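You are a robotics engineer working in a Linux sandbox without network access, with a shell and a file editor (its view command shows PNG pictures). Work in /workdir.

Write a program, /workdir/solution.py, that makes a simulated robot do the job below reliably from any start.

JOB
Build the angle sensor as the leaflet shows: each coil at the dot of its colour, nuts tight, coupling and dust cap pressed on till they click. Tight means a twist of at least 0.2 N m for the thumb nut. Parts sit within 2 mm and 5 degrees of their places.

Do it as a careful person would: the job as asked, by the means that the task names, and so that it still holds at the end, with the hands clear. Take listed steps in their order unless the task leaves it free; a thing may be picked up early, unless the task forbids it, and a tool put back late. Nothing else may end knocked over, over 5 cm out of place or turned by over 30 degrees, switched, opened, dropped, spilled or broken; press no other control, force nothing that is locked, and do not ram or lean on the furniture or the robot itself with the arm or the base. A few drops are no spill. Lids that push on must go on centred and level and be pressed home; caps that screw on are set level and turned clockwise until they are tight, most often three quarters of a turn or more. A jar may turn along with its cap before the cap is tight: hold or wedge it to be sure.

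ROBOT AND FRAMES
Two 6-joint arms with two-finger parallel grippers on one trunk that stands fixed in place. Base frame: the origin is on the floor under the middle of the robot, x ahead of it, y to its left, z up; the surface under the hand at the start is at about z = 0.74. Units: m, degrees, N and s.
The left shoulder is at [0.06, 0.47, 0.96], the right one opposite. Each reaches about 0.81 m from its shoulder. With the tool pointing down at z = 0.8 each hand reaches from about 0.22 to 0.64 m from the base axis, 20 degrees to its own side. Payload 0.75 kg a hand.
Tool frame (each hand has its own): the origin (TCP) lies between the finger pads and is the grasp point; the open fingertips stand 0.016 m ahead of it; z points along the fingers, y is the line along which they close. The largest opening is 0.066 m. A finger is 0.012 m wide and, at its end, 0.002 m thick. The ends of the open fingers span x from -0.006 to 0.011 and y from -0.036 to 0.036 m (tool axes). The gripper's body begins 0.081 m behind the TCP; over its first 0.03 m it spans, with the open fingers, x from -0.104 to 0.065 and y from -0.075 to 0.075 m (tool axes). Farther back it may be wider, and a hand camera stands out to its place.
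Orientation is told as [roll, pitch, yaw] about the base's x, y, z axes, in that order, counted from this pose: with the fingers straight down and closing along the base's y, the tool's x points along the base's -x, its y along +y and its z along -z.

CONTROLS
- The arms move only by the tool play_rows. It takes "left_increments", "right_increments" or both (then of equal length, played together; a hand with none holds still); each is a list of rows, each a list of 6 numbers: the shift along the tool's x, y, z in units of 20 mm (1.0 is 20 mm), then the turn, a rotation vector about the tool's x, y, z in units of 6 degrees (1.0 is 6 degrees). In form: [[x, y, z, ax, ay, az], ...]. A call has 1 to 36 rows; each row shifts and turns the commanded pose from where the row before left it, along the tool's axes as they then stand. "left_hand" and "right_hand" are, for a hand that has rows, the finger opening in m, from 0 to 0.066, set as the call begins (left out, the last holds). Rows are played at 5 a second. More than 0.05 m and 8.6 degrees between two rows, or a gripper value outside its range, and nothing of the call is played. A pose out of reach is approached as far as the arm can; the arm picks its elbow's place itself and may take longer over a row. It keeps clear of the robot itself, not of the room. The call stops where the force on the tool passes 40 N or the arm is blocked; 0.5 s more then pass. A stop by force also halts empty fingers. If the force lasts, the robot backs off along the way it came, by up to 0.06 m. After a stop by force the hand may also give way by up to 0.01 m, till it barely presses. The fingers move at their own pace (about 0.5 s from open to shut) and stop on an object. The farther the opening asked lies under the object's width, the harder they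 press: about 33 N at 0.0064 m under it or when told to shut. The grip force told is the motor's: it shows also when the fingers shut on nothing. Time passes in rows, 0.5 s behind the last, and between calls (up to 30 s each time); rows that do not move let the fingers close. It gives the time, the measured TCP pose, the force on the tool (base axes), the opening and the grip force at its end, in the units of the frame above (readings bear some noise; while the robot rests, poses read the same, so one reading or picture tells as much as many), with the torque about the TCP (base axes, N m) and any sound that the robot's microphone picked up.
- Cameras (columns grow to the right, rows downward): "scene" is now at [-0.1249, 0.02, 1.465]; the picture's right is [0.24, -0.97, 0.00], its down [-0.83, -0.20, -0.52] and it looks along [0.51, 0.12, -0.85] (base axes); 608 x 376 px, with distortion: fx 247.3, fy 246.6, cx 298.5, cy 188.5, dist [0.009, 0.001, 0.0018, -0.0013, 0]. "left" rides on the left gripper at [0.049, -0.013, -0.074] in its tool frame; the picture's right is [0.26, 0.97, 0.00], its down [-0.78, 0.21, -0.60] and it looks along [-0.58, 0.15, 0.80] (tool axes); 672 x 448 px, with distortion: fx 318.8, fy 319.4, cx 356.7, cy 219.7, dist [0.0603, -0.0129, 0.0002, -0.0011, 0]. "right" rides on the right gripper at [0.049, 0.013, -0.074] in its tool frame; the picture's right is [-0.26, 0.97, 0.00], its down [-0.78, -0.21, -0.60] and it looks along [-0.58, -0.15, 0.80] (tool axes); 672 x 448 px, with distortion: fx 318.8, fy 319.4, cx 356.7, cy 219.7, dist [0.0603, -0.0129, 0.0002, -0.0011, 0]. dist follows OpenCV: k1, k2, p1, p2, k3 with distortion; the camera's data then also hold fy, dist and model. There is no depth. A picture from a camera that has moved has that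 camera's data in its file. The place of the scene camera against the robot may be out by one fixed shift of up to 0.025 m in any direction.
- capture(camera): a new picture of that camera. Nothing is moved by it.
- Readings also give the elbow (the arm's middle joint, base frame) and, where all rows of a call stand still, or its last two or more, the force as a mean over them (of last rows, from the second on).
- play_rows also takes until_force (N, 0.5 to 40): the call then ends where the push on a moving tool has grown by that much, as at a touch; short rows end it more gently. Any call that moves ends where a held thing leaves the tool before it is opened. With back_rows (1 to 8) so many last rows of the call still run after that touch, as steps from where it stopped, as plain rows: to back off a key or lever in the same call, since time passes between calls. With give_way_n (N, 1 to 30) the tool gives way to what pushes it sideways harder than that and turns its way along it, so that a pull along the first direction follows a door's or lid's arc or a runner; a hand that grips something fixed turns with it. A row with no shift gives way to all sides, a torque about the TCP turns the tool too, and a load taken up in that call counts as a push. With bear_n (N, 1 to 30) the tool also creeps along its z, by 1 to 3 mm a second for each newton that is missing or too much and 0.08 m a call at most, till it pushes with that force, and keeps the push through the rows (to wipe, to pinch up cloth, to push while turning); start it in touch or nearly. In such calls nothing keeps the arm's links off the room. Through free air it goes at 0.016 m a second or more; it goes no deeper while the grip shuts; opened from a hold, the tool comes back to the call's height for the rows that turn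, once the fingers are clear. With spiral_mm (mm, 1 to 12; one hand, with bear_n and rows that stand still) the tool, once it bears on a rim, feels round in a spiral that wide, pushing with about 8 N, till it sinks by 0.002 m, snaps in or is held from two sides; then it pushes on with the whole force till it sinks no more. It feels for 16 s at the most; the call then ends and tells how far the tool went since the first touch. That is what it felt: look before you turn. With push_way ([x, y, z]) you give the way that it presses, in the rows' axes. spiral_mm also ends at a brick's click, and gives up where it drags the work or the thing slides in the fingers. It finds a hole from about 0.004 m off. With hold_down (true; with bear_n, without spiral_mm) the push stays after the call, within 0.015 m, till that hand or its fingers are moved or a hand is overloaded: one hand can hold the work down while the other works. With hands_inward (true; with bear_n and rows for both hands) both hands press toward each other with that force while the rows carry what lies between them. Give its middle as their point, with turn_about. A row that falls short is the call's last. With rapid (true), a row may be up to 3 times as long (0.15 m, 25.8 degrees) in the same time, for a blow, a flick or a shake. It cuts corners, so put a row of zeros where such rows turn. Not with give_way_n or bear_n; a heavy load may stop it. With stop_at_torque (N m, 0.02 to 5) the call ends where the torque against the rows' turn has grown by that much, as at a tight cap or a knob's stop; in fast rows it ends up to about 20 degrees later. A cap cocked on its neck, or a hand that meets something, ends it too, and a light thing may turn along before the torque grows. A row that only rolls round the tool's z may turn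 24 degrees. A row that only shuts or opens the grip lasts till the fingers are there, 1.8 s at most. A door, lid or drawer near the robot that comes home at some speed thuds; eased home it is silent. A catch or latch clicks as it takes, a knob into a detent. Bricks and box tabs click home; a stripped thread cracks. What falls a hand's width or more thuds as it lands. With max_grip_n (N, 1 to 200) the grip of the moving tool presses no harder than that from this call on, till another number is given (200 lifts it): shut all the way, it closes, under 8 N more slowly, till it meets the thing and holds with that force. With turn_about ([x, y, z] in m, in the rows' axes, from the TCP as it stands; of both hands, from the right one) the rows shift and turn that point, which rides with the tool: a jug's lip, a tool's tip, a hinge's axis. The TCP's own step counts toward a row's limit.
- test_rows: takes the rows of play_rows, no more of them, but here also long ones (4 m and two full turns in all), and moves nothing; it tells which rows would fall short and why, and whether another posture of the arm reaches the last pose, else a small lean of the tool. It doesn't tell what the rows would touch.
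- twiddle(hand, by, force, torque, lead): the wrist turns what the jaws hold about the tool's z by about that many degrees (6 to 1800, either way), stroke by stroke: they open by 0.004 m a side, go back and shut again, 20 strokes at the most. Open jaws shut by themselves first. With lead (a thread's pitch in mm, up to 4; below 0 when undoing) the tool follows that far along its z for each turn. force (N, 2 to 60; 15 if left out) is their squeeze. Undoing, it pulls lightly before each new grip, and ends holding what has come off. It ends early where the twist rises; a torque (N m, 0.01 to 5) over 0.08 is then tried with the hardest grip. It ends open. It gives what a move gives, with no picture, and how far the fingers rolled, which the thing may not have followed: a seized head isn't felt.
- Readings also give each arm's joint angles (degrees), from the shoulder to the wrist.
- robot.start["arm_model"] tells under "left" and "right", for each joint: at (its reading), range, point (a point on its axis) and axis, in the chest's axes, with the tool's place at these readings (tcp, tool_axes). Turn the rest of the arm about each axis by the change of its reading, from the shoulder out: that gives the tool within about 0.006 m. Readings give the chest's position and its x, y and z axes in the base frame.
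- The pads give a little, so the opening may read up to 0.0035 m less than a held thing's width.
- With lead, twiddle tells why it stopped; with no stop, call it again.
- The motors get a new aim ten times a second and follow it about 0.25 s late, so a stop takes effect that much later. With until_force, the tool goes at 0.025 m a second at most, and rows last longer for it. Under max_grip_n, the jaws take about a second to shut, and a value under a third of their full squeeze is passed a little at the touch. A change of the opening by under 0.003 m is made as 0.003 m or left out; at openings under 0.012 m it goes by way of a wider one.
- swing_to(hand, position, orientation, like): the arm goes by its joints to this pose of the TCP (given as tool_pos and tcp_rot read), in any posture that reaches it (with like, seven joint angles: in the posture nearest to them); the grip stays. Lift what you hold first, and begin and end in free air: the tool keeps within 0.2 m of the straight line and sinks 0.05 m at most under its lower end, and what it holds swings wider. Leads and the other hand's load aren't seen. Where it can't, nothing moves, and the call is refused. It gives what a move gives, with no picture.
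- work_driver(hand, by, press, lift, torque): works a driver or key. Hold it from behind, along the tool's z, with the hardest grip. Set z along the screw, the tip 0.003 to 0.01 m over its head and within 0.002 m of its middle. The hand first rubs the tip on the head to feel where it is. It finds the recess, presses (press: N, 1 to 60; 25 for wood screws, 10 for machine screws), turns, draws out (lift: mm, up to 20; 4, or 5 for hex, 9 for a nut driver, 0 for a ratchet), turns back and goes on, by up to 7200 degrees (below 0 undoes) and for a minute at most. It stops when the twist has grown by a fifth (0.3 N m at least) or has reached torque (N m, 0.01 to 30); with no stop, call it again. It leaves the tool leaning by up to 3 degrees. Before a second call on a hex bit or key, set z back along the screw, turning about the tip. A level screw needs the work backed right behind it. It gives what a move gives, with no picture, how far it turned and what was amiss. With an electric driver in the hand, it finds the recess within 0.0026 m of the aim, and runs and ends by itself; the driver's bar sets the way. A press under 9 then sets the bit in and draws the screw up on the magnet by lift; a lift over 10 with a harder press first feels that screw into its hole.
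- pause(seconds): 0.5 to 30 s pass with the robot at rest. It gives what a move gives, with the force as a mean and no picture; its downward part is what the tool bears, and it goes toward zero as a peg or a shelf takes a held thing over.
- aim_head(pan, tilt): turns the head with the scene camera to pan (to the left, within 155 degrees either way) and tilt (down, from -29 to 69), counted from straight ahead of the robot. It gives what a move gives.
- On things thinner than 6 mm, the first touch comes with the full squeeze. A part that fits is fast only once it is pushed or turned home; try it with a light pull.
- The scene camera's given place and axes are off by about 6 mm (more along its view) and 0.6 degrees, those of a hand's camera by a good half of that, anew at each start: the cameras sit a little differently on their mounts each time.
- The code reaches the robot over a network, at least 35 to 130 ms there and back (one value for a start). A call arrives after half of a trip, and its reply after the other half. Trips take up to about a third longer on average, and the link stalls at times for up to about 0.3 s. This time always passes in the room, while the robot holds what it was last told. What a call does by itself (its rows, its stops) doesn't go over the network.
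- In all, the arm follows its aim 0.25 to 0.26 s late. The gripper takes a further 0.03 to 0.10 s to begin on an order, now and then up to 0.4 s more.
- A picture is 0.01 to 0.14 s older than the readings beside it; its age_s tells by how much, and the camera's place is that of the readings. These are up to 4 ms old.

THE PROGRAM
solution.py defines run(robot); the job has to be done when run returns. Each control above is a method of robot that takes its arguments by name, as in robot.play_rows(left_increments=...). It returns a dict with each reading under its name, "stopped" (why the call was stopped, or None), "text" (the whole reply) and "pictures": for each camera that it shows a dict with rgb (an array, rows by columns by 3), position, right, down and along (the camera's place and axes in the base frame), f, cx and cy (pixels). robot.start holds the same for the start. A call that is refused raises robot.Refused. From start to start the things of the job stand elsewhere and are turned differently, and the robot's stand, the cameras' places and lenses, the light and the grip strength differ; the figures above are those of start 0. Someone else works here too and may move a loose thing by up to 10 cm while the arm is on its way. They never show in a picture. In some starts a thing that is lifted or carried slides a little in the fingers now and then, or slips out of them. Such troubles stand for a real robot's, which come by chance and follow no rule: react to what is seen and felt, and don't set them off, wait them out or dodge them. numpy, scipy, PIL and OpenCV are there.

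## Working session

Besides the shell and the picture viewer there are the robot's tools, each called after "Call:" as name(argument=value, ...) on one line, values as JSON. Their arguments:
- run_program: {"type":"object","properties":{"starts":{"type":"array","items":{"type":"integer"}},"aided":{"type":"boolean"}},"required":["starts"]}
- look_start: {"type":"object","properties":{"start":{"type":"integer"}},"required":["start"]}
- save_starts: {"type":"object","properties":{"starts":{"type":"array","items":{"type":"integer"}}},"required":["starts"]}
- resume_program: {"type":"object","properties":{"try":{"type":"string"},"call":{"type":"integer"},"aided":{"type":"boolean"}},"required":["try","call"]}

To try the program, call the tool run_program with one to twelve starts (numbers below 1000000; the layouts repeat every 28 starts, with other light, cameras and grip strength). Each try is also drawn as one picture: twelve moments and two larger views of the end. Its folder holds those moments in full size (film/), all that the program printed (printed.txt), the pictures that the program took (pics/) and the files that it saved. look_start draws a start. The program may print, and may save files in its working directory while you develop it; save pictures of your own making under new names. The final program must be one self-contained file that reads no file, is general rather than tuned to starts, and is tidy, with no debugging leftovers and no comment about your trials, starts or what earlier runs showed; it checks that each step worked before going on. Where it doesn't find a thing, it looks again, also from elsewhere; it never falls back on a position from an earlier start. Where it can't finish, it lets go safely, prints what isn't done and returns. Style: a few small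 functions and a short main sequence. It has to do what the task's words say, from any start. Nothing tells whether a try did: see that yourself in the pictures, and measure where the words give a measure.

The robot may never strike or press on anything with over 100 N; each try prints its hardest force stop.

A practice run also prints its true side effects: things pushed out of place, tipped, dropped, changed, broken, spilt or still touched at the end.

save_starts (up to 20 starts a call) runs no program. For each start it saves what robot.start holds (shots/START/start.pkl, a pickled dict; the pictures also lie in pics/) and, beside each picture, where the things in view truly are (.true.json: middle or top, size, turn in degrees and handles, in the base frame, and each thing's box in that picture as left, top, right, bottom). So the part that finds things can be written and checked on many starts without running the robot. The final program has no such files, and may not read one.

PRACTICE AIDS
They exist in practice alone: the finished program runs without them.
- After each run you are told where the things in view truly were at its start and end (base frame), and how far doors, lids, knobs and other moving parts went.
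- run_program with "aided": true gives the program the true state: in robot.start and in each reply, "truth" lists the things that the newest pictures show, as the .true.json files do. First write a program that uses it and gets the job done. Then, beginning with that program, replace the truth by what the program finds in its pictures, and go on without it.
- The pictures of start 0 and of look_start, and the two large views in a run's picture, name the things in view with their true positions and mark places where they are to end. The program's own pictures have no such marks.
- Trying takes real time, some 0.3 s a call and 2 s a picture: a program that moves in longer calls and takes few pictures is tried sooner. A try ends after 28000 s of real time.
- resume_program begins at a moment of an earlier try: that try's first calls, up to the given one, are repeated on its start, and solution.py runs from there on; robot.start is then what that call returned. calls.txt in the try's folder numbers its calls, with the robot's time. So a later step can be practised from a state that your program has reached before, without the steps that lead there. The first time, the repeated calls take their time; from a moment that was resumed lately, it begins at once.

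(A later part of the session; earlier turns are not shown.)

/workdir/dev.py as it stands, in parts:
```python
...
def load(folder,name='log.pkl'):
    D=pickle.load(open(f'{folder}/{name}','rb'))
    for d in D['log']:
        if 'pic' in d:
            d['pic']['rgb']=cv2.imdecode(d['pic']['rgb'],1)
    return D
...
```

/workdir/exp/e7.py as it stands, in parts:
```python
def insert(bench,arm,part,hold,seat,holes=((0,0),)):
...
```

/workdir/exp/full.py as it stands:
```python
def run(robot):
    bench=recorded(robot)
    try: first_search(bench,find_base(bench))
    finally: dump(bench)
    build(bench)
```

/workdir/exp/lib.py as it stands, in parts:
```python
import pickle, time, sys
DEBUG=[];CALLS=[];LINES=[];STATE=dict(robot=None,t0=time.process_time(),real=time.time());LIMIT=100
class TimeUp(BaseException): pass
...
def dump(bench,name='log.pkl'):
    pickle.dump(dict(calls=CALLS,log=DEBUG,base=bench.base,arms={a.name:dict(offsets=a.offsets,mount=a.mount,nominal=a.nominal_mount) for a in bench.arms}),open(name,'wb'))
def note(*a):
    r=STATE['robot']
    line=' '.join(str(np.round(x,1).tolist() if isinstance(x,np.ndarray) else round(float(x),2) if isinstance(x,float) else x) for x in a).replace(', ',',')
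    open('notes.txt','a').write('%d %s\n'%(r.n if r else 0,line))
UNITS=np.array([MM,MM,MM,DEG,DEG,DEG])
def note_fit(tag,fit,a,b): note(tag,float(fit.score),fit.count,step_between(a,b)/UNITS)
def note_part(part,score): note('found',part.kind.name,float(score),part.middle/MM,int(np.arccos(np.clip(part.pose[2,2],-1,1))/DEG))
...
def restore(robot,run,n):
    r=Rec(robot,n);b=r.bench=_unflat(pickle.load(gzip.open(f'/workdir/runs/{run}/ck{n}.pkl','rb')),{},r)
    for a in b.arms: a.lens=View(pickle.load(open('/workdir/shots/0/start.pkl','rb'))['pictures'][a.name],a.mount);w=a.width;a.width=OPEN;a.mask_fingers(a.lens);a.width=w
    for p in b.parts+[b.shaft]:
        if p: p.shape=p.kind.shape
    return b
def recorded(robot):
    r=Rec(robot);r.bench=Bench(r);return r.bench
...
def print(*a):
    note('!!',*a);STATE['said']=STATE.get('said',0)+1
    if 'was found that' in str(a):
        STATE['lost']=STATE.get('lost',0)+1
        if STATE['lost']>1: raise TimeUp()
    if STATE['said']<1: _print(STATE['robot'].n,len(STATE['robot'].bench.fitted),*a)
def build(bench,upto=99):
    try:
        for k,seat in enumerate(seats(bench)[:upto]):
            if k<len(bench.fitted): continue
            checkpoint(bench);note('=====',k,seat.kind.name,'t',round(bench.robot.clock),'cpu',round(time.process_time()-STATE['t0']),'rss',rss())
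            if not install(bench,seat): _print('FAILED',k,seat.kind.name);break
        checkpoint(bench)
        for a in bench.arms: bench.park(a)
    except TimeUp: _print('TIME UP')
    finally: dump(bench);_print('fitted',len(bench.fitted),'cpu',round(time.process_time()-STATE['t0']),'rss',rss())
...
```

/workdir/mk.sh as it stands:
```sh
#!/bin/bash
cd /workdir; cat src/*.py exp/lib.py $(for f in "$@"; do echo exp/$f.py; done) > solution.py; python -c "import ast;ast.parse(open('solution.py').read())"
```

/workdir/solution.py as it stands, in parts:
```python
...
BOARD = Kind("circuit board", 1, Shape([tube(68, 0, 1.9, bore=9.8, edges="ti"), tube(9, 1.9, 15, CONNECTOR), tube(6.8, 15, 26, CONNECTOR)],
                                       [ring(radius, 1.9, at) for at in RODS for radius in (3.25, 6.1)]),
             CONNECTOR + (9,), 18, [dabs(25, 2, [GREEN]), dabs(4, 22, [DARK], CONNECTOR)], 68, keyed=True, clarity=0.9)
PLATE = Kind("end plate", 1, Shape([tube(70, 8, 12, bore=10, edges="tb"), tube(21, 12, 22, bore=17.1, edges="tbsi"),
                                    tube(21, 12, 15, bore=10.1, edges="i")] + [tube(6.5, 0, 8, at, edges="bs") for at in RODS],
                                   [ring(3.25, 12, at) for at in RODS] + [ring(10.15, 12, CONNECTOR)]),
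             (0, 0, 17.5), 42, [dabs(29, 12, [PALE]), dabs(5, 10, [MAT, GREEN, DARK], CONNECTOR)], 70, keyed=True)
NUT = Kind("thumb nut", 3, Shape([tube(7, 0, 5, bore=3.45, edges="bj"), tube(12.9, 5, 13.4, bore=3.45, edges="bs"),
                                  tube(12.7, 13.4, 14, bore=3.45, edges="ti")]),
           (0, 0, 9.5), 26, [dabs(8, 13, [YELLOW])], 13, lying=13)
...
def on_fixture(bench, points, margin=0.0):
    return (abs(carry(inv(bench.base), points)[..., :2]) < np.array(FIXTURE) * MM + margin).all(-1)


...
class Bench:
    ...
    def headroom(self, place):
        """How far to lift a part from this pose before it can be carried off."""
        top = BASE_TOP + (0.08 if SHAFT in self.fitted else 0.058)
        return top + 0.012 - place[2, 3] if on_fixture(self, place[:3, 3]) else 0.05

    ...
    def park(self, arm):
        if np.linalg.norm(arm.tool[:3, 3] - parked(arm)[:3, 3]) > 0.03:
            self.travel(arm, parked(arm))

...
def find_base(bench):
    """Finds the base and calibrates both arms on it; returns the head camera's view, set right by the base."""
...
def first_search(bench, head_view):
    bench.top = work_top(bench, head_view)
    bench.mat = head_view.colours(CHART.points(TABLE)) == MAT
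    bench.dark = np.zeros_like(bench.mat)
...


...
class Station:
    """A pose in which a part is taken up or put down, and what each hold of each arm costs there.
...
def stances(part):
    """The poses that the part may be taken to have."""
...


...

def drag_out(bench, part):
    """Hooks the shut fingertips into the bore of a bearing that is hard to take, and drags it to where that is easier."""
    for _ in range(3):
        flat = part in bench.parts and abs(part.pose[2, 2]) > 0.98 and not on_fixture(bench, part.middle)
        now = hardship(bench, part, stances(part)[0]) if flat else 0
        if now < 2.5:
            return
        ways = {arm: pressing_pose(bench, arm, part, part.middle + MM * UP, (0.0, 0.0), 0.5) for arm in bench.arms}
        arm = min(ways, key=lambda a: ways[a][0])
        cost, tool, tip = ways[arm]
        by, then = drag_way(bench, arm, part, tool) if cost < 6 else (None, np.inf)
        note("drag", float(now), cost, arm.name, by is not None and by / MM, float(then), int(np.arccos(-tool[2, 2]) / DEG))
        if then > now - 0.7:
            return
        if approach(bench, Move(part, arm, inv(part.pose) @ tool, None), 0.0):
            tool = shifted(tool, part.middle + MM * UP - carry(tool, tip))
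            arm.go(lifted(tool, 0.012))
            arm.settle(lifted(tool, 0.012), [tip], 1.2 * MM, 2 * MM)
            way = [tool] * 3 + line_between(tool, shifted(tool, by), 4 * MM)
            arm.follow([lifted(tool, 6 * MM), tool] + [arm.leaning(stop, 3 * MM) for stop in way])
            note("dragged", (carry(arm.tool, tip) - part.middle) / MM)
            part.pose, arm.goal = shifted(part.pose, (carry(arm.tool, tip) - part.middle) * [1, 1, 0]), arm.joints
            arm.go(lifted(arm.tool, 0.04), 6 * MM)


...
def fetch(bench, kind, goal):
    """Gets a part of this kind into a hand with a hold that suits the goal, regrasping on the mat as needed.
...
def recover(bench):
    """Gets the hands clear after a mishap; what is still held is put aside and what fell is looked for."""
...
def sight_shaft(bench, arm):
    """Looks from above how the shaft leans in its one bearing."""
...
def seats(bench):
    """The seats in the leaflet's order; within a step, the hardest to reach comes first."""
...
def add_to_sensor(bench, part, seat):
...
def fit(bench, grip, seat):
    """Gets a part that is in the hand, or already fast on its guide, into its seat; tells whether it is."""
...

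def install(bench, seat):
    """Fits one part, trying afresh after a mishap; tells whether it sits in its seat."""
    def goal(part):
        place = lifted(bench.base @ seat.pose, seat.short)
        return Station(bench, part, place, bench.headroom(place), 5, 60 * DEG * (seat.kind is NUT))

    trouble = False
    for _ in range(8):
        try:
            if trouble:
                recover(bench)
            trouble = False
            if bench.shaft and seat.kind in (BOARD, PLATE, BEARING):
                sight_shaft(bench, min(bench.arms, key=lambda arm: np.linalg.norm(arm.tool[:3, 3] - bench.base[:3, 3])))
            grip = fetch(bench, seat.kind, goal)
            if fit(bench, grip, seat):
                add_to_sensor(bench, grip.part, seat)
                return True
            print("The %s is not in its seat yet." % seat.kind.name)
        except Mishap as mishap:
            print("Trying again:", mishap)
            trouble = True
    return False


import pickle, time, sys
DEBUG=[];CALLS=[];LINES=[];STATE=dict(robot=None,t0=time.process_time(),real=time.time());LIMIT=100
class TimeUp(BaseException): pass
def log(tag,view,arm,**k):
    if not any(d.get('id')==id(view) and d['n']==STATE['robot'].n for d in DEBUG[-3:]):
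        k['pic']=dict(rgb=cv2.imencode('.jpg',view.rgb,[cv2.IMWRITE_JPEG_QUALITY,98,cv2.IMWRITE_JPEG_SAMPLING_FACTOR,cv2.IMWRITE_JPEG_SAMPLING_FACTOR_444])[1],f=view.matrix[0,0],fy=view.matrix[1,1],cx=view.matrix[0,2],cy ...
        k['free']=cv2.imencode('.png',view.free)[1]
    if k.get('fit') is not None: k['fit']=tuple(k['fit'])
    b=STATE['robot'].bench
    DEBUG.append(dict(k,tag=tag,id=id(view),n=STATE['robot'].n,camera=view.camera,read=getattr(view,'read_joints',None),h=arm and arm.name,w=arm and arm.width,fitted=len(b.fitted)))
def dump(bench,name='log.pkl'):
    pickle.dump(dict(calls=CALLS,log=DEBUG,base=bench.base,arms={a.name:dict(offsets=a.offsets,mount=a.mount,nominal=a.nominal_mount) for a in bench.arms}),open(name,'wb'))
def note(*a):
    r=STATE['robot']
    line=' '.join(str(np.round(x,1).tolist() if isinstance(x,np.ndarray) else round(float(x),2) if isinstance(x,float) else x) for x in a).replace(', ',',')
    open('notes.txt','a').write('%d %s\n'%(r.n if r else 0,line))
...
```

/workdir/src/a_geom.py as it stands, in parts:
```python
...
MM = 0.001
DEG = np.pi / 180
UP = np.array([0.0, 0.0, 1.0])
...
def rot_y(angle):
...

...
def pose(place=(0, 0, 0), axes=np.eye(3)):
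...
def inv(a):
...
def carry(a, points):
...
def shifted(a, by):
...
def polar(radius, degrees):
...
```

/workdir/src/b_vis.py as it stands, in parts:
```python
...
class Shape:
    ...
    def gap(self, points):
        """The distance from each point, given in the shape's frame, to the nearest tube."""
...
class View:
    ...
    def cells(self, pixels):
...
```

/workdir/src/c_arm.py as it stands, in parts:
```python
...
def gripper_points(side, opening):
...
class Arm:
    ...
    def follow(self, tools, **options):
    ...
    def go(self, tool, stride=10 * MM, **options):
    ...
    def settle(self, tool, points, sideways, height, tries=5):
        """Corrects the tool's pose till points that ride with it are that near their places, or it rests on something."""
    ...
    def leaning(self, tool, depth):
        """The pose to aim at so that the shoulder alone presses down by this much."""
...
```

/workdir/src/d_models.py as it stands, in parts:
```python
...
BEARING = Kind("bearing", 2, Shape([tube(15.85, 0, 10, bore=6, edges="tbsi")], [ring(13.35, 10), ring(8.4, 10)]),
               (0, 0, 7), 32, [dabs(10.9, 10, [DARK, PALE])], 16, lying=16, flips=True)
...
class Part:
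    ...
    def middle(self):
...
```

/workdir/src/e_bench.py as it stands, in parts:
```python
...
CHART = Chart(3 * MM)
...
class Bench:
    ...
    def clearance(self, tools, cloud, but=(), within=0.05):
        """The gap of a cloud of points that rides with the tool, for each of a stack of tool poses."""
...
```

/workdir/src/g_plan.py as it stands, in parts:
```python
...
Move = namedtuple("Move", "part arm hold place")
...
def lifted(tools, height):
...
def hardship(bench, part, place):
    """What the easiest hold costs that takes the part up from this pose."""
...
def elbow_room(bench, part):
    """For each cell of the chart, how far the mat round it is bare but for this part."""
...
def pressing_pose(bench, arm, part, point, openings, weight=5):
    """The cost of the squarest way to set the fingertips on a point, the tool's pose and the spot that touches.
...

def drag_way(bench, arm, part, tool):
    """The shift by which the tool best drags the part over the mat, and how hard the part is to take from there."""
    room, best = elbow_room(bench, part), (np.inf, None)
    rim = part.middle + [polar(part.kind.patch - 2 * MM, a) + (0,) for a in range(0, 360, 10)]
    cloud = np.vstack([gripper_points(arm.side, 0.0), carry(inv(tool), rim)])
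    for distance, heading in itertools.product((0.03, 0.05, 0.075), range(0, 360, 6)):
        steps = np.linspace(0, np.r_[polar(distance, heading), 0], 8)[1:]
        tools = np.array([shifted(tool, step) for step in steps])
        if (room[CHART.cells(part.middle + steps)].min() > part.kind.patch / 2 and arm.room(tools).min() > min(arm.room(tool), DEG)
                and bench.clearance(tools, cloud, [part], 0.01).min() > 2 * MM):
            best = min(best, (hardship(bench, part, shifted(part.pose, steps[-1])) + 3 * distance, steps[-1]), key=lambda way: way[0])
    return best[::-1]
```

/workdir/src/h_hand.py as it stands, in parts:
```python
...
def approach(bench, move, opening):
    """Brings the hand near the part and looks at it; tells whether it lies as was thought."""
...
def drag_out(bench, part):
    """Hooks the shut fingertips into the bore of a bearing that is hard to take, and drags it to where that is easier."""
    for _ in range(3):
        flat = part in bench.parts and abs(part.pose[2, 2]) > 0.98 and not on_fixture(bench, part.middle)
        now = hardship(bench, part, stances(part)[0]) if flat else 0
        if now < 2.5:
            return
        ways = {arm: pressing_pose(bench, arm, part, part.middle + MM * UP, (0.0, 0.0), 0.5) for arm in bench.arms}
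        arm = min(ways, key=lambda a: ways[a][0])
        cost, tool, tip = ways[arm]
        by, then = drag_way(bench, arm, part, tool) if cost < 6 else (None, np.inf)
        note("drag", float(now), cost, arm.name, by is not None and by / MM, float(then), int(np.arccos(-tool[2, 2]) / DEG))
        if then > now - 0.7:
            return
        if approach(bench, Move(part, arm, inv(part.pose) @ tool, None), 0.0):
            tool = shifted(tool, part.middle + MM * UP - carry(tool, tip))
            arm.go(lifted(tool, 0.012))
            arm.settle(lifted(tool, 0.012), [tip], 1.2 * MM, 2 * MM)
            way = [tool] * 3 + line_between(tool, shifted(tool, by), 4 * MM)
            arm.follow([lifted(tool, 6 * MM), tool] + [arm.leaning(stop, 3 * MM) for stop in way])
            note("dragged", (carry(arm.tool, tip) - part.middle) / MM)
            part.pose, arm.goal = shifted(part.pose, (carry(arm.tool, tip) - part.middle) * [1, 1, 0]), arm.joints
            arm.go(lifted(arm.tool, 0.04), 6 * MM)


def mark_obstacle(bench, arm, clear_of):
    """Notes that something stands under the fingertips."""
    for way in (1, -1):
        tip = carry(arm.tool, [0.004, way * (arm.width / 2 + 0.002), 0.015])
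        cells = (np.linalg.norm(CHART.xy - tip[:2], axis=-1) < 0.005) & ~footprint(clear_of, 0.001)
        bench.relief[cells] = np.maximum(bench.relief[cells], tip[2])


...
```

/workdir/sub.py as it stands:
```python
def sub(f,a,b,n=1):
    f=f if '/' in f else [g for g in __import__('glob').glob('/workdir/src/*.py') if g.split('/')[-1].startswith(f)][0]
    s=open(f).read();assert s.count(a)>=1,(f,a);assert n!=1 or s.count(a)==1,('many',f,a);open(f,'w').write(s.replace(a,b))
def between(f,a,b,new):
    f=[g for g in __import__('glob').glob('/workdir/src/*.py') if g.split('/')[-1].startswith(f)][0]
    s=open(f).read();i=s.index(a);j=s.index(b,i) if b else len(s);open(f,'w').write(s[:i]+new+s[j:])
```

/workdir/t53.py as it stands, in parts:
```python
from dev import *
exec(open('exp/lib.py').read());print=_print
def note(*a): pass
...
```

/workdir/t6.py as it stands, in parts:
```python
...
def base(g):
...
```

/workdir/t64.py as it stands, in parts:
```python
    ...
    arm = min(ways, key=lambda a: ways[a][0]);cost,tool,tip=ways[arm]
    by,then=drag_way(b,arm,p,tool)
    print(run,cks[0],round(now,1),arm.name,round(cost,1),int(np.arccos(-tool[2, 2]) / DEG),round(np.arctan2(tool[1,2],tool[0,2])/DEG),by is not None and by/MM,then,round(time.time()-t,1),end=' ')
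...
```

```bash
cd /workdir && cat > t65.py <<'E'
from t53 import *
for run,n in(('053_start16',87),('053_start10',84)):
    b=restore(R,run,n);part=p=max((p for p in b.parts if p.kind is BEARING),key=lambda p:p.middle[0]);arm=b.arms[0]
    cost,tool,tip=pressing_pose(b, arm, p, p.middle + MM * UP, (0.0, 0.0), 0.5)
    room=elbow_room(b,p);rim = part.middle + [polar(part.kind.patch - 2 * MM, a) + (0,) for a in range(0, 360, 10)]
    print(p.middle/MM,b.base[:3,3]/MM)
    for d in(.05,):
      for h in range(84,135,6):
        steps = np.linspace(0, np.r_[polar(d, h), 0], 8)[1:];tools = np.array([shifted(tool, step) for step in steps])
        print(d,h,round(room[CHART.cells(part.middle + steps)].min()/MM),round(arm.room(tools).min()/DEG,1),(b.clearance(tools,gripper_points(arm.side,0.),[p],.01)/MM).round(),(b.clearance(tools,carry(inv(tool), rim),[p],.01)/MM).round(),hardship(b,p,shifted(p.pose,steps[-1])))
E
python t65.py; python - <<'E'
import json,glob
for f in glob.glob('/workdir/shots/16/**/*scene*.true.json',recursive=True):
    d=json.load(open(f));d=d if isinstance(d,list) else d.get('things',d)
    for t in d:
        if t['name'] in('spacer','ball bearing') or 'housing' in t['name']: print(t['name'],t['centre'])
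E
```

```text
[656.78  55.7  745.51] [526.44  46.66 760.  ]
0.05 84 0 1.9 [ 7.  7.  6.  2. -2. -5. -7.] [ 6.  6.  6.  6. -1. -6.  1.] 1.6365844
0.05 90 0 0.9 [ 7.  7.  7.  4.  1. -3. -6.] [ 6.  6.  6.  6. -0. -6. -1.] 1.4776001
0.05 96 3 0.0 [ 7.  7.  7.  7.  3.  0. -1.] [ 6.  6.  6.  6.  1. -5. -5.] 1.3563658
0.05 102 8 -0.8 [7. 7. 7. 7. 6. 4. 4.] [ 6.  6.  6.  6.  3. -1. -4.] 1.3577145
0.05 108 13 -1.6 [6. 7. 7. 7. 7. 7. 7.] [6. 6. 6. 6. 6. 3. 2.] 1.205838
0.05 114 17 -2.3 [6. 7. 7. 7. 7. 7. 6.] [6. 6. 6. 6. 6. 6. 6.] 1.1133313
0.05 120 21 -2.9 [6. 7. 7. 7. 7. 5. 4.] [6. 6. 6. 6. 6. 6. 6.] 1.1942362
0.05 126 15 -3.5 [ 6.  7.  7.  7.  6.  2. -0.] [6. 6. 6. 6. 6. 6. 6.] 1.7107048
0.05 132 13 -4.1 [6. 6. 7. 7. 4. 3. 1.] [ 6.  6.  6.  6.  6.  6. -6.] 7.9790764
[634.69  70.05 745.32] [520.05 101.55 760.  ]
0.05 84 23 5.4 [-2.  1.  6.  7.  7.  7.  7.] [5. 5. 5. 5. 5. 5. 5.] 1.1646893
0.05 90 23 5.6 [-2. -0.  4.  7.  7.  7.  7.] [5. 5. 5. 5. 5. 5. 5.] 1.4224524
0.05 96 25 5.7 [-1. -1.  2.  6.  7.  7.  7.] [5. 5. 5. 5. 5. 5. 5.] 1.2350671
0.05 102 19 5.8 [-1. -1.  0.  3.  7.  7.  6.] [5. 5. 5. 5. 5. 5. 5.] 1.1475222
0.05 108 12 6.0 [-0. -2. -0.  1.  4.  4.  2.] [5. 5. 5. 5. 5. 5. 5.] 1.0774827
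0.05 114 9 6.1 [ 1. -1. -1. -2.  2.  2.  0.] [ 5.  5.  5.  5.  5. -7. -7.] 5.09108
0.05 120 4 6.2 [ 1.  0. -1. -1. -1. -1. -3.] [ 5.  5.  5.  5. -7. -7. -7.] 1000.0
0.05 126 3 6.3 [ 1. -0. -1. -1. -1. -3. -5.] [ 5.  5.  5. -7. -7. -7. -7.] 1000.0
0.05 132 0 6.3 [ 1. -1. -2. -4. -3. -5. -5.] [ 5.  5.  5. -7. -7. -7. -7.] 1000.0
ball bearing [0.482, 0.435, 0.745]
ball bearing [0.654, 0.06, 0.745]
spacer [0.653, 0.117, 0.759]
spacer [0.725, 0.306, 0.759]
spacer [0.555, 0.249, 0.759]
```

```bash
cd /workdir && cat > ed.py <<'E'
from sub import *
between('g','def drag_way(',None,'''def drag_way(bench, arm, part, tool, tip):
    """The tool's poses that best drag the part over the mat by its tip, and how hard the part is to take from there."""
    room, best = elbow_room(bench, part), (np.inf, None)
    rim = part.middle + [polar(part.kind.patch, a) + (0,) for a in range(0, 360, 10)]
    for distance, heading in itertools.product((0.03, 0.05, 0.075), range(0, 360, 6)):
        steps = np.linspace(0, np.r_[polar(distance, heading), 0], int(distance / 0.004))[1:]
        if room[CHART.cells(part.middle + steps)].min() < part.kind.patch / 2 or bench.gap(rim + steps[:, None], [part], 0.01).min() < 3 * MM:
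            continue
        for steeper in (0, 5 * DEG):
            tools = np.array([shifted(tool @ pose(tip, rot_y(angle)) @ pose(-tip), step)
                              for angle, step in zip(np.linspace(0, steeper, len(steps)), steps)])
            if arm.room(tools).min() > 0 and bench.clearance(tools, gripper_points(arm.side, 0.0), [part], 0.01).min() > 2 * MM:
                best = min(best, (hardship(bench, part, shifted(part.pose, steps[-1])) + 3 * distance, tools), key=lambda way: way[0])
                break
    return best[::-1]
''')
between('h','        by, then = drag_way(','def mark_obstacle','''        way, then = drag_way(bench, arm, part, tool, tip) if cost < 6 else (None, np.inf)
        note("drag", float(now), cost, arm.name, way is not None and (carry(way[-1], tip) - part.middle) / MM, float(then), int(np.arccos(-tool[2, 2]) / DEG))
        if then > now - 0.7:
            return
        if approach(bench, Move(part, arm, inv(part.pose) @ tool, None), 0.0):
            tool, *way = (shifted(stop, part.middle + MM * UP - carry(tool, tip)) for stop in [tool] * 4 + list(way))
            arm.go(lifted(tool, 0.012))
            arm.settle(lifted(tool, 0.012), [tip], 1.2 * MM, 2 * MM)
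            arm.follow([lifted(tool, 6 * MM), tool] + [arm.leaning(stop, 3 * MM) for stop in way])
            note("dragged", (carry(arm.tool, tip) - part.middle) / MM)
            part.pose, arm.goal = shifted(part.pose, (carry(arm.tool, tip) - part.middle) * [1, 1, 0]), arm.joints
            arm.go(lifted(arm.tool, 0.04), 6 * MM)


''')
s=open('t64.py').read().replace("by,then=drag_way(b,arm,p,tool)","w,then=drag_way(b,arm,p,tool,tip);by=None if w is None else carry(w[-1],tip)-carry(tool,tip)");open('t64.py','w').write(s)
E
python ed.py; python t64.py; printf "053_start35 88 1\n053_start16 87 1\n050_start4 86 1\n053_start10 84 1\n" > exp/res.txt; ./mk.sh res
```

```text
053_start35 88 3.3 right 1.0 50 45 [-23.18 -71.33   0.  ] 1.1706114 6.5 True
053_start16 87 4.7 left 1.3 50 -38 [-20.34  45.68   0.  ] 1.2633313 3.1 True
050_start4 86 3.5 left 2.5 45 -52 [-25.   43.3   0. ] 1.3954973 2.8 True
053_start10 84 2.6 left 1.6 45 -52 False inf 1.1 053_start27 83 1.8 left 0.6 45 -30 [-20.07  22.29   0.  ] 1.2115246 6.7 False
050_start7 83 2.9 right 1.1 50 45 [-23.18 -71.33   0.  ] 1.0530297 7.0 True
```

Call:
resume_program(try="053_start16", call=87, aided=true)

```text
start 16: the program ran to its end; ended at 238 s after 49 calls; force stops 0; side effects: none; picture: runs/054_start16/film.png
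truly, at the start (base frame, m): coil middle [0.552, 0.205, 0.753], turned -176.0 degrees; coil middle [0.334, 0.35, 0.753], turned 31.0 degrees; coil middle [0.358, 0.143, 0.753], turned -49.0 degrees; coil middle [0.47, 0.252, 0.759], turned 81.0 degrees; coil middle [0.353, 0.248, 0.757], turned 18.0 degrees; coil middle [0.441, 0.324, 0.759], turned -105.0 degrees; ball bearing middle [0.482, 0.435, 0.745], turned 114.0 degrees; ball bearing middle [0.654, 0.06, 0.745], turned -59.0 degrees; magnet shaft middle [0.579, 0.387, 0.779], turned 24.0 degrees; spacer middle [0.653, 0.117, 0.759], turned 89.0 degrees; spacer middle [0.725, 0.306, 0.759], turned -64.0 degrees; spacer middle [0.555, 0.249, 0.759], turned 150.0 degrees; round circuit board middle [0.491, -0.377, 0.753], turned 71.0 degrees; end plate middle [0.685, -0.288, 0.751], turned -174.0 degrees; thumb nut middle [0.346, 0.069, 0.747], turned -81.0 degrees; thumb nut middle [0.407, 0.07, 0.747], turned -177.0 degrees
truly, at the end (base frame, m): coil middle [0.552, 0.205, 0.753], turned -176.0 degrees; coil middle [0.334, 0.35, 0.753], turned 31.0 degrees; coil middle [0.358, 0.143, 0.753], turned -49.0 degrees; coil middle [0.47, 0.252, 0.759], turned 81.0 degrees; coil middle [0.353, 0.248, 0.757], turned 18.0 degrees; coil middle [0.441, 0.324, 0.759], turned -105.0 degrees; ball bearing middle [0.482, 0.435, 0.745], turned 114.0 degrees; ball bearing middle [0.52, 0.05, 0.765], turned -99.0 degrees; magnet shaft middle [0.579, 0.387, 0.779], turned 24.0 degrees; spacer middle [0.653, 0.117, 0.759], turned 90.0 degrees; spacer middle [0.725, 0.306, 0.759], turned -64.0 degrees; spacer middle [0.555, 0.249, 0.759], turned 150.0 degrees; round circuit board middle [0.491, -0.377, 0.753], turned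 71.0 degrees; end plate middle [0.685, -0.288, 0.751], turned -174.0 degrees; thumb nut middle [0.346, 0.069, 0.747], turned -81.0 degrees; thumb nut middle [0.407, 0.07, 0.747], turned -177.0 degrees
fitted 1 cpu 7 rss [237, 149]
```

```bash
cd /workdir; cat runs/054_start16/notes.txt | cut -c1-170; python t51.py 054_start16 left 87 106 | cut -c1-150
```

```text
87 ===== 0 bearing t 0 cpu 0 rss [178,124]
87 drag 4.66 1.34 left [-20.3,45.7,1.0] 1.26 50
87 travel 1 1 -3.0
88 travel 1 1 -3.0
90 loose 0.7 0 [2.4,1.6,-1.2,0.5,-1.8,0.0]
93 dragged [-21.1,42.5,1.8]
94 route bearing 1 left 3.81 35.0 1.33 2.4780476
94 route bearing 1 left 3.81 35.0 1.33 2.4780476
94 travel 1 1 -3.0
96 loose 0.67 0 [0.3,-1.2,-0.1,0.9,0.6,-0.1]
104 gripped 30.4 [-1.0,-1.1,-0.1] q3 48.35
106 held 0.69 169 [-1.1,-0.2,3.3,-0.0,1.6,0.0]
106 travel 1 1 -3.07
109 held 0.62 169 [0.3,-0.2,-0.4,-0.0,0.3,0.0]
109 sensor 0.63 428 [-0.8,0.5,0.0,0.4,-0.1,0.2]
109   true-mine [-1.2,1.6,1.7] tilt 2 0.5
111 rim 4.21
112  peck 0 [0.6,-0.1] -0.0 dz -0.7
113  peck 1 [1.5,0.2] -0.0 dz -1.7
118 sensor 0.74 632 [-0.6,0.6,0.1,0.4,-0.1,0.1]
118 SEATED? 0.26 165 [0.3,-0.2,0.1,0.1,-0.0,0.0] free 0.71 171 [0.8,-0.8,2.2,2.9,3.4,-35.9] true [0.6,-0.5,3.9] 5
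118 travel 1 1 -3.0
123 press 4 [0.2,0.1,4.4]  l 0.71 20
124 press 8 [-0.3,-0.4,4.1]  l 0.71 20
125 press 12 [-0.3,-0.2,4.0]  l 0.71 20
126 press 16 [-0.3,-0.1,4.0]  l 0.71 20
127 press 20 [-0.2,-0.0,4.0]  l 0.71 20
128 press 24 [-0.6,0.0,3.8]  l 0.71 20
129 press 28 [-0.6,0.1,3.8]  l 0.71 20
130 press 32 [-2.4,2.3,-1.1]  l 0.71 20
131 press 35 [-2.2,2.4,-1.3]  l 0.71 20
135 sensor 0.76 679 [-0.4,0.6,-0.3,0.4,-0.1,0.1]
135 SEATED? 0.73 165 [-0.2,0.3,-0.2,-0.1,-0.1,-0.0] free 0.74 165 [0.2,-0.1,-1.1,-0.8,0.1,0.0] true [0.4,-0.6,0.3] 0
135 travel 1 1 -3.0
89 19 tip [116.2  22.4  31.6] err [ 0.6  2.2 -4.3] q-cmd [-0.3  1.   0.6 -1.   1.   1. ] way [ 1. -1.] w 0.0 F [-9  6  3] dt 4.4 {'hand': 0.0} 
91 4 tip [133.2  10.7   1.4] err [-1.1  1.4 -0.6] q-cmd [-0.2  0.2  2.   0.2 -0.5 -0.3] way [ 1. -1.] w 0.0 F [-10   8   3] dt 1.7 {} 
92 1 tip [134.2  10.    2.1] err [0.  0.7 0.1] q-cmd [-0.2  0.5  1.3 -0.1 -0.2  0. ] way [ 1. -1.] w 0.0 F [-11   7   4] dt 0.8 {} 
93 16 tip [113.3  51.5  -9.4] err [-0.1 -3.6  3.8] q-cmd [ 0.4  2.1  0.2  0.6 -0.3 -0.2] way [-1.  1.] w 0.0 F [10 -7 -4] dt 3.9 {} 
94 7 tip [114.1  50.3  31.9] err [ 0.6 -1.3  1.1] q-cmd [ 0.2  2.4  0.3  1.4 -0.4 -1.8] way [-1.  1.] w 0.0 F [10 -5 -5] dt 2.1 {} 
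95 4 tip [100.4  59.4  31.8] err [ 0.7  1.6 -1.5] q-cmd [-0.4  0.8  0.8  0.6  0.3 -0.5] way [ 1. -1.] w 40.1 F [-8  8  3] dt 2.8 {'hand': 0.04} 
97 3 tip [108.7  54.7   3.8] err [ 0.2  1.6 -1. ] q-cmd [-0.3  0.5  1.4 -0.1  0.2  0.4] way [ 1. -1.] w 40.1 F [-10   8   3] dt 1.6 {'ip_n': 60, 'hand
98 1 tip [108.8  54.5   3.9] err [ 0.3  1.4 -0.9] q-cmd [-0.3  0.6  1.1 -0.3 -0.   0.6] way [ 1. -1.] w 40.1 F [-9  8  3] dt 0.8 {} 
99 1 tip [109.   53.3   4.3] err [ 0.5  0.2 -0.6] q-cmd [-0.2  0.7  1.  -0.1 -0.1  0.3] way [ 1. -1.] w 40.1 F [-7  4  2] dt 0.8 {} 
100 4 tip [112.2  50.3 -14. ] err [-1.9 -0.6  0.3] q-cmd [ 0.3  0.3  1.6  0.1 -0.2 -0. ] way [ 1. -1.] w 40.1 F [-11   8   4] dt 1.4 {} 
101 1 tip [113.2  49.9 -14.1] err [-0.9 -1.   0.2] q-cmd [ 0.3  0.5  1.2  0.  -0.  -0.2] way [ 1. -1.] w 40.1 F [-11   8   4] dt 0.9 {} 
102 1 tip [113.2  49.9 -14.1] err [-0.9 -1.   0.2] q-cmd [ 0.3  0.6  1.  -0.   0.1 -0.3] way [ 1. -1.] w 40.1 F [-11   8   4] dt 0.8 {} 
103 1 tip [113.2  49.9 -14.1] err [-0.9 -1.   0.2] q-cmd [ 0.3  0.5  1.1 -0.1  0.1 -0.2] way [ 1. -1.] w 40.1 F [-12   8   4] dt 0.8 {} 
104 1 tip [113.   49.8 -14.3] err [-0.1 -0.1 -0.2] q-cmd [ 0.2  0.7  0.7  0.3  0.4 -0.2] way [ 1. -1.] w 30.4 F [-12   8   3] dt 1.0 {'hand': 0.0} 
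105 5 tip [115.5  48.7  39.9] err [ 1.4 -2.1  4.1] q-cmd [0.3 2.4 0.6 0.1 0.  0.1] way [-1. -1.] w 30.4 F [ 8 -4 -5] dt 1.6 {} 
```

Call:
resume_program(try="053_start35", call=88, aided=true)

```text
start 35: the program ran to its end; ended at 221 s after 45 calls; force stops 0; side effects: none; picture: runs/055_start35/film.png
truly, at the start (base frame, m): coil middle [0.465, 0.195, 0.759], turned -116.0 degrees; coil middle [0.477, 0.382, 0.753], turned 130.0 degrees; coil middle [0.353, 0.127, 0.756], turned 117.0 degrees; coil middle [0.421, 0.18, 0.759], turned -90.0 degrees; coil middle [0.415, 0.245, 0.759], turned -59.0 degrees; coil middle [0.577, 0.315, 0.753], turned 133.0 degrees; ball bearing middle [0.541, 0.115, 0.745], turned 173.0 degrees; ball bearing middle [0.648, -0.053, 0.745], turned 66.0 degrees; magnet shaft middle [0.319, 0.247, 0.779], turned -87.0 degrees; spacer middle [0.508, 0.305, 0.759], turned 34.0 degrees; spacer middle [0.579, 0.274, 0.759], turned -105.0 degrees; spacer middle [0.641, 0.043, 0.759], turned 84.0 degrees; round circuit board middle [0.455, -0.439, 0.759], turned 48.0 degrees; end plate middle [0.655, -0.305, 0.751], turned -89.0 degrees; thumb nut middle [0.397, 0.074, 0.747], turned 7.0 degrees; thumb nut middle [0.395, -0.015, 0.747], turned 80.0 degrees
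truly, at the end (base frame, m): coil middle [0.465, 0.195, 0.759], turned -116.0 degrees; coil middle [0.477, 0.382, 0.753], turned 130.0 degrees; coil middle [0.353, 0.127, 0.756], turned 117.0 degrees; coil middle [0.421, 0.18, 0.759], turned -90.0 degrees; coil middle [0.415, 0.245, 0.759], turned -59.0 degrees; coil middle [0.577, 0.315, 0.753], turned 133.0 degrees; ball bearing middle [0.541, 0.115, 0.745], turned 173.0 degrees; ball bearing middle [0.52, -0.05, 0.765], turned 90.0 degrees; magnet shaft middle [0.319, 0.247, 0.779], turned -87.0 degrees; spacer middle [0.508, 0.305, 0.759], turned 34.0 degrees; spacer middle [0.579, 0.274, 0.759], turned -105.0 degrees; spacer middle [0.641, 0.043, 0.759], turned 84.0 degrees; round circuit board middle [0.455, -0.439, 0.759], turned 48.0 degrees; end plate middle [0.655, -0.305, 0.751], turned -89.0 degrees; thumb nut middle [0.397, 0.074, 0.747], turned 7.0 degrees; thumb nut middle [0.395, -0.015, 0.747], turned 80.0 degrees
fitted 1 cpu 11 rss [206, 133]
```

Call:
resume_program(try="050_start4", call=86, aided=true)

```text
start 4: the program ran to its end; ended at 289 s after 89 calls; force stops 0; side effects: none; picture: runs/056_start4/film.png
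truly, at the start (base frame, m): coil middle [0.422, 0.423, 0.759], turned -98.0 degrees; coil middle [0.328, 0.5, 0.753], turned 78.0 degrees; coil middle [0.336, 0.347, 0.753], turned -52.0 degrees; coil middle [0.418, 0.361, 0.759], turned -141.0 degrees; coil middle [0.367, 0.423, 0.759], turned 33.0 degrees; coil middle [0.47, 0.378, 0.759], turned 36.0 degrees; ball bearing middle [0.624, 0.499, 0.745], turned 130.0 degrees; ball bearing middle [0.652, 0.113, 0.745], turned -70.0 degrees; magnet shaft middle [0.39, 0.223, 0.779], turned 5.0 degrees; spacer middle [0.567, 0.299, 0.759], turned 131.0 degrees; spacer middle [0.506, 0.329, 0.759], turned -74.0 degrees; spacer middle [0.637, 0.214, 0.759], turned 2.0 degrees; round circuit board middle [0.411, -0.239, 0.759], turned 172.0 degrees; end plate middle [0.614, -0.248, 0.751], turned -164.0 degrees; thumb nut middle [0.324, 0.271, 0.747], turned -33.0 degrees; thumb nut middle [0.331, 0.213, 0.747], turned 4.0 degrees
truly, at the end (base frame, m): coil middle [0.422, 0.423, 0.759], turned -98.0 degrees; coil middle [0.328, 0.5, 0.753], turned 78.0 degrees; coil middle [0.336, 0.347, 0.753], turned -52.0 degrees; coil middle [0.418, 0.361, 0.759], turned -141.0 degrees; coil middle [0.367, 0.423, 0.759], turned 33.0 degrees; coil middle [0.47, 0.378, 0.759], turned 36.0 degrees; ball bearing middle [0.624, 0.499, 0.745], turned 130.0 degrees; ball bearing middle [0.52, 0.15, 0.765], turned -92.0 degrees; magnet shaft middle [0.39, 0.223, 0.779], turned 5.0 degrees; spacer middle [0.567, 0.299, 0.759], turned 131.0 degrees; spacer middle [0.506, 0.329, 0.759], turned -74.0 degrees; spacer middle [0.637, 0.214, 0.759], turned 2.0 degrees; round circuit board middle [0.411, -0.239, 0.759], turned 172.0 degrees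; end plate middle [0.614, -0.248, 0.751], turned -164.0 degrees; thumb nut middle [0.324, 0.271, 0.747], turned -33.0 degrees; thumb nut middle [0.331, 0.213, 0.747], turned 4.0 degrees
fitted 1 cpu 15 rss [230, 163]
```

```bash
cd /workdir; grep -v "travel 1 1" runs/055_start35/notes.txt | cut -c1-170 | grep -v sensor; echo; grep -v "travel 1 1" runs/056_start4/notes.txt | cut -c1-170 | grep -v sensor
```

```text
88 ===== 0 bearing t 0 cpu 0 rss [178,124]
88 drag 3.29 1.04 right [-23.2,-71.3,1.0] 1.17 50
90 loose 0.68 0 [-1.1,-1.4,-1.4,-0.2,0.5,0.0]
94 dragged [-21.3,-70.5,2.5]
95 route bearing 1 right 2.42 25.0 0.88 1.5424408
97 loose 0.74 0 [-0.3,1.6,-0.5,0.3,-0.9,0.0]
101 gripped 30.0 [-0.6,0.5,-0.8] q3 47.23
103 held 0.55 162 [-0.8,0.2,1.4,-0.5,-0.6,0.4]
106 held 0.65 161 [0.0,0.1,-0.0,0.0,-0.2,-0.0]
106   true-mine [-0.5,-0.8,0.8] tilt 1 0.2
111 rim 5.72
112  peck 0 [1.0,0.9] -0.0 dz -1.5
117 SEATED? 0.3 166 [0.1,0.2,0.2,0.2,-0.3,0.0] free 0.76 175 [1.0,1.3,2.4,0.1,-1.0,19.6] true [-0.4,0.6,5.3] 1
123 press 4 [-0.7,-0.4,3.3]  r 0.58 15
124 press 8 [0.0,-0.3,1.8]  r 0.58 15
125 press 12 [0.2,-0.2,1.3]  r 0.58 15
126 press 16 [-0.3,-1.0,-2.2]  r 0.58 15
127 press 20 [-0.1,-1.0,-2.3]  r 0.58 15
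128 press 24 [-0.1,-1.0,-2.4]  r 0.58 15
132 SEATED? 0.73 164 [-0.3,-0.2,-0.3,-0.1,0.2,0.0] free 0.8 166 [0.1,0.4,-1.8,1.3,0.8,-0.1] true [1.1,0.5,0.4] 0

86 ===== 0 bearing t 0 cpu 0 rss [178,124]
86 drag 3.45 2.55 left [-25.0,43.3,1.0] 1.4 45
89 loose 0.63 0 [-0.5,-0.5,0.1,-1.3,1.4,-0.0]
93 dragged [-24.9,39.8,-0.7]
94 route bearing 1 left 2.27 25.0 0.74 1.527291
94 travel 3 1 -3.0
96 loose 0.05 0 [-2.7,-4.9,-0.6,0.6,0.2,0.0]
102 found bearing 0.72 [654.8,106.9,741.8] 2
102 route bearing 1 left 8.1 35.0 5.63 2.473192
102 route bearing 1 left 8.1 35.0 5.63 2.473192
104 loose 0.65 0 [-1.7,0.4,3.4,0.7,1.2,0.1]
109 gripped 30.8 [0.2,-0.3,-0.3] q3 42.02
111 held 0.59 169 [-0.1,0.1,2.0,0.1,1.9,-0.1]
114 held 0.64 34 [0.3,0.3,-0.0,-0.3,1.4,0.3]
114   true-mine [-0.6,0.5,1.7] tilt 2 1.5
117 rim 4.63
118  peck 0 [-0.2,1.5] 0.0 dz -0.4
119  peck 1 [-0.7,0.2] 0.0 dz -0.8
120  peck 2 [-0.5,0.3] 0.0 dz -1.0
125 SEATED? 0.24 160 [-0.0,-0.2,0.1,-0.1,-0.0,0.0] free 0.38 169 [0.2,0.2,3.0,2.0,3.8,-23.8] true [0.4,-0.2,3.1] 11
133 press 4 [0.5,-0.5,5.2]  l 0.34 4
134 press 8 [-0.7,-0.8,3.0]  l 0.34 4
135 press 12 [-0.6,-0.8,3.0]  l 0.34 4
136 press 16 [-0.6,-0.8,3.0]  l 0.34 4
137 press 20 [-0.6,-0.8,3.0]  l 0.34 4
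138 press 24 [-0.6,-0.7,2.9]  l 0.34 4
139 press 28 [-0.5,-0.6,2.9]  l 0.34 4
140 press 32 [-0.4,-0.6,2.8]  l 0.34 4
141 press 35 [-0.3,-0.6,2.7]  l 0.34 4
146 SEATED? 0.46 169 [0.4,-0.1,0.1,0.1,0.1,0.0] free 0.68 169 [-0.3,0.3,1.1,5.6,6.0,-0.3] true [0.4,-0.1,3.3] 11
153 press 4 [-0.1,0.4,5.4]  l 0.28 4
154 press 8 [0.2,0.4,5.1]  l 0.28 4
155 press 12 [0.2,0.4,5.1]  l 0.28 4
156 press 16 [0.3,0.5,5.1]  l 0.28 4
157 press 20 [0.1,0.7,4.2]  l 0.28 4
158 press 24 [-1.3,1.9,-0.1]  l 0.28 4
159 press 28 [-1.2,2.0,-0.2]  l 0.28 4
165 press 4 [0.2,0.1,5.3]  l 0.3 4
166 press 8 [-2.3,1.7,0.9]  l 0.3 4
167 press 12 [-1.8,1.7,0.5]  l 0.3 4
168 press 16 [-1.5,1.4,-0.1]  l 0.3 4
169 press 20 [-1.5,1.4,-0.4]  l 0.3 4
170 press 24 [-1.4,1.4,-0.3]  l 0.3 4
174 SEATED? 0.7 165 [-0.1,0.2,-0.1,0.0,-0.0,-0.0] free 0.73 168 [0.2,-0.2,-1.2,-0.6,-0.3,-0.0] true [0.4,-0.5,0.2] 0
```

```bash
cd /workdir && cat > ed.py <<'E'
from sub import *
between('h','def drag_out(bench, part):','def mark_obstacle','''def drag(arm, part, tip, way):
    """Hooks the shut fingertips into the part's bore and, if they sink in, draws it along this way of the tool."""
    tool, *way = (shifted(stop, part.middle + MM * UP - carry(way[0], tip)) for stop in way)
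    arm.go(lifted(tool, 0.012))
    arm.settle(lifted(tool, 0.012), [tip], 1.2 * MM, 2 * MM)
    arm.follow([lifted(tool, 6 * MM), tool, arm.leaning(tool, 3 * MM)])
    note("hooked", (carry(arm.tool, tip) - part.middle) / MM)
    if carry(arm.tool, tip)[2] < part.middle[2] + part.kind.height / 2:
        arm.follow([arm.leaning(stop, 3 * MM) for stop in way])
        note("dragged", (carry(arm.tool, tip) - part.middle) / MM)
        part.pose = shifted(part.pose, (carry(arm.tool, tip) - part.middle) * [1, 1, 0])
    arm.goal = arm.joints
    arm.go(lifted(arm.tool, 0.04), 6 * MM)


def drag_out(bench, part):
    """Drags a bearing that is hard to take to where that is easier."""
    for _ in range(2):
        flat = part in bench.parts and abs(part.pose[2, 2]) > 0.98 and not on_fixture(bench, part.middle)
        now = hardship(bench, part, stances(part)[0]) if flat else 0
        if now < 2.5:
            return
        poses = {arm: pressing_pose(bench, arm, part, part.middle + MM * UP, (0.0, 0.0), 0.5) for arm in bench.arms}
        arm = min(poses, key=lambda a: poses[a][0])
        cost, tool, tip = poses[arm]
        way, then = drag_way(bench, arm, part, tool, tip) if cost < 6 else (None, np.inf)
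        note("drag", float(now), cost, arm.name, way is not None and (carry(way[-1], tip) - part.middle) / MM, float(then), int(np.arccos(-tool[2, 2]) / DEG))
        if then > now - 0.7:
            return
        if approach(bench, Move(part, arm, inv(part.pose) @ tool, None), 0.0):
            drag(arm, part, tip, [tool, *way])


''')
between('i','def install(bench, seat):',None,'''def install(bench, seat):
    """Fetches and fits one part; tells whether it sits in its seat."""
    def goal(part):
        place = lifted(bench.base @ seat.pose, seat.short)
        return Station(bench, part, place, bench.headroom(place), 5, 60 * DEG * (seat.kind is NUT))

    if bench.shaft and seat.kind in (BOARD, PLATE, BEARING):
        sight_shaft(bench, min(bench.arms, key=lambda arm: np.linalg.norm(arm.tool[:3, 3] - bench.base[:3, 3])))
    grip = fetch(bench, seat.kind, goal)
    if not fit(bench, grip, seat):
        print("The %s is not in its seat yet." % seat.kind.name)
        return False
    add_to_sensor(bench, grip.part, seat)
    return True


def look_round(bench):
    """Finds the base and the parts; tells whether both hands have seen the base."""
    head_view = find_base(bench)
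    if any(sum(sighting[0] is arm for sighting in bench.sightings) < 3 for arm in bench.arms):
        return False
    first_search(bench, head_view)
    return True


def clear_hands(bench):
    """Puts down what is still held and takes both hands aside."""
    if bench.grip:
        recover(bench)
    for arm in bench.arms if bench.sightings else ():
        bench.park(arm)
    return True


def persist(bench, step, *details, tries=8):
    """Tries a step till it works, getting the hands clear after each mishap; tells whether it did."""
    trouble = False
    for _ in range(tries):
        try:
            if trouble:
                recover(bench)
            trouble = False
            if step(bench, *details):
                return True
        except (Mishap, bench.robot.Refused, ValueError) as mishap:
            note_trace()
            print("Trying again:", mishap)
            trouble = True
    return False


def run(robot):
    bench = Bench(robot)
    if persist(bench, look_round, tries=3):
        to_do = seats(bench)
        while to_do and persist(bench, install, to_do[0]):
            to_do.pop(0)
        print("Not fitted: " + ", ".join(seat.kind.name for seat in to_do) if to_do else "The angle sensor is built.")
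    else:
        print("Nothing is fitted: the sensor's base was not found.")
    persist(bench, clear_hands, tries=3)
''')
sub('exp/lib.py',"if not install(bench,seat):","if not persist(bench,install,seat):")
sub('exp/lib.py',"        for a in bench.arms: bench.park(a)\n","        persist(bench,clear_hands,tries=3)\n")
sub('exp/lib.py',"LIMIT=100","LIMIT=135")
sub('exp/lib.py',"def note_fit(","def note_trace():\n    import traceback\n    if not isinstance(sys.exc_info()[1],Mishap): note('!! TRACE',traceback.format_exc())\ndef note_fit(")
open('exp/full.py','w').write('''def run(robot):
    bench=recorded(robot)
    try: persist(bench,look_round,tries=3);note('sightings',[sum(s[0] is a for s in bench.sightings) for a in bench.arms])
    finally: dump(bench)
    build(bench)
''')
E
python ed.py; cat > final.py <<'E'
import ast,glob,re
s=''.join(open(f).read() for f in sorted(glob.glob('/workdir/src/*.py')))
s=''.join(l for l in s.splitlines(True) if not re.match(r'\s+(log|note|note_\w+)\(',l))
ast.parse(s);open('/workdir/solution.py','w').write(s);print(len(s.splitlines()),'lines; longest',max(map(len,s.splitlines())))
E
python final.py; python -m pyflakes solution.py 2>&1 | head; python - <<'E'
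import pickle,glob,gzip,re,sys
sys.path.insert(0,'/workdir')
from t53 import *
for run in sorted(glob.glob('runs/05[03]_*')):
    n=min(int(re.findall(r'ck(\d+)',f)[0]) for f in glob.glob(run+'/ck*'));b=restore(R,run[5:],n)
    print(run[5:],[sum(s[0] is a for s in b.sightings) for a in b.arms],end='; ')
E
cat sm.sh; df -h /workdir | tail -1; du -sh runs
```

```text
2106 lines; longest 142
python3.13: No module named pyflakes
050_start1 [9, 9]; 050_start15 [9, 9]; 050_start2 [9, 9]; 050_start3 [9, 9]; 050_start4 [9, 9]; 050_start5 [9, 9]; 050_start6 [9, 9]; 050_start7 [9, 9]; 050_start8 [9, 9]; 050_start9 [9, 9]; 053_start10 [9, 9]; 053_start11 [9, 9]; 053_start12 [9, 9]; 053_start13 [9, 9]; 053_start14 [9, 9]; 053_start16 [9, 9]; 053_start26 [9, 9]; 053_start27 [9, 9]; 053_start35 [9, 9]; 053_start43 [9, 9]; #!/bin/bash
# sm.sh RUN : summary of troubles
for d in /workdir/runs/$1_*; do echo "== $(basename $d) $(( ($(stat -c %Y $d/printed.txt) - $(stat -c %Y $d/solution.py))/60 )) min: $(grep ===== $d/notes.txt | awk '{if(p)printf "%d ",$1-p;p=$1}')"; awk '/=====/{k=$3} /!!/{n=$1;$1="";$2="";s=k":"$0; c[s]++; if(c[s]==1){o[++m]=s;f[s]=n}} END{for(i=1;i<=m;i++)print "   ",f[o[i]],c[o[i]]"x",o[i]}' $d/notes.txt | sed 's/Trying again: //' | cut -c1-90; done
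/dev/vda        252G  3.9G   78G   5% /
2.4G	runs
```

```bash
cd /workdir && ./mk.sh full
```

```text
(no output)
```

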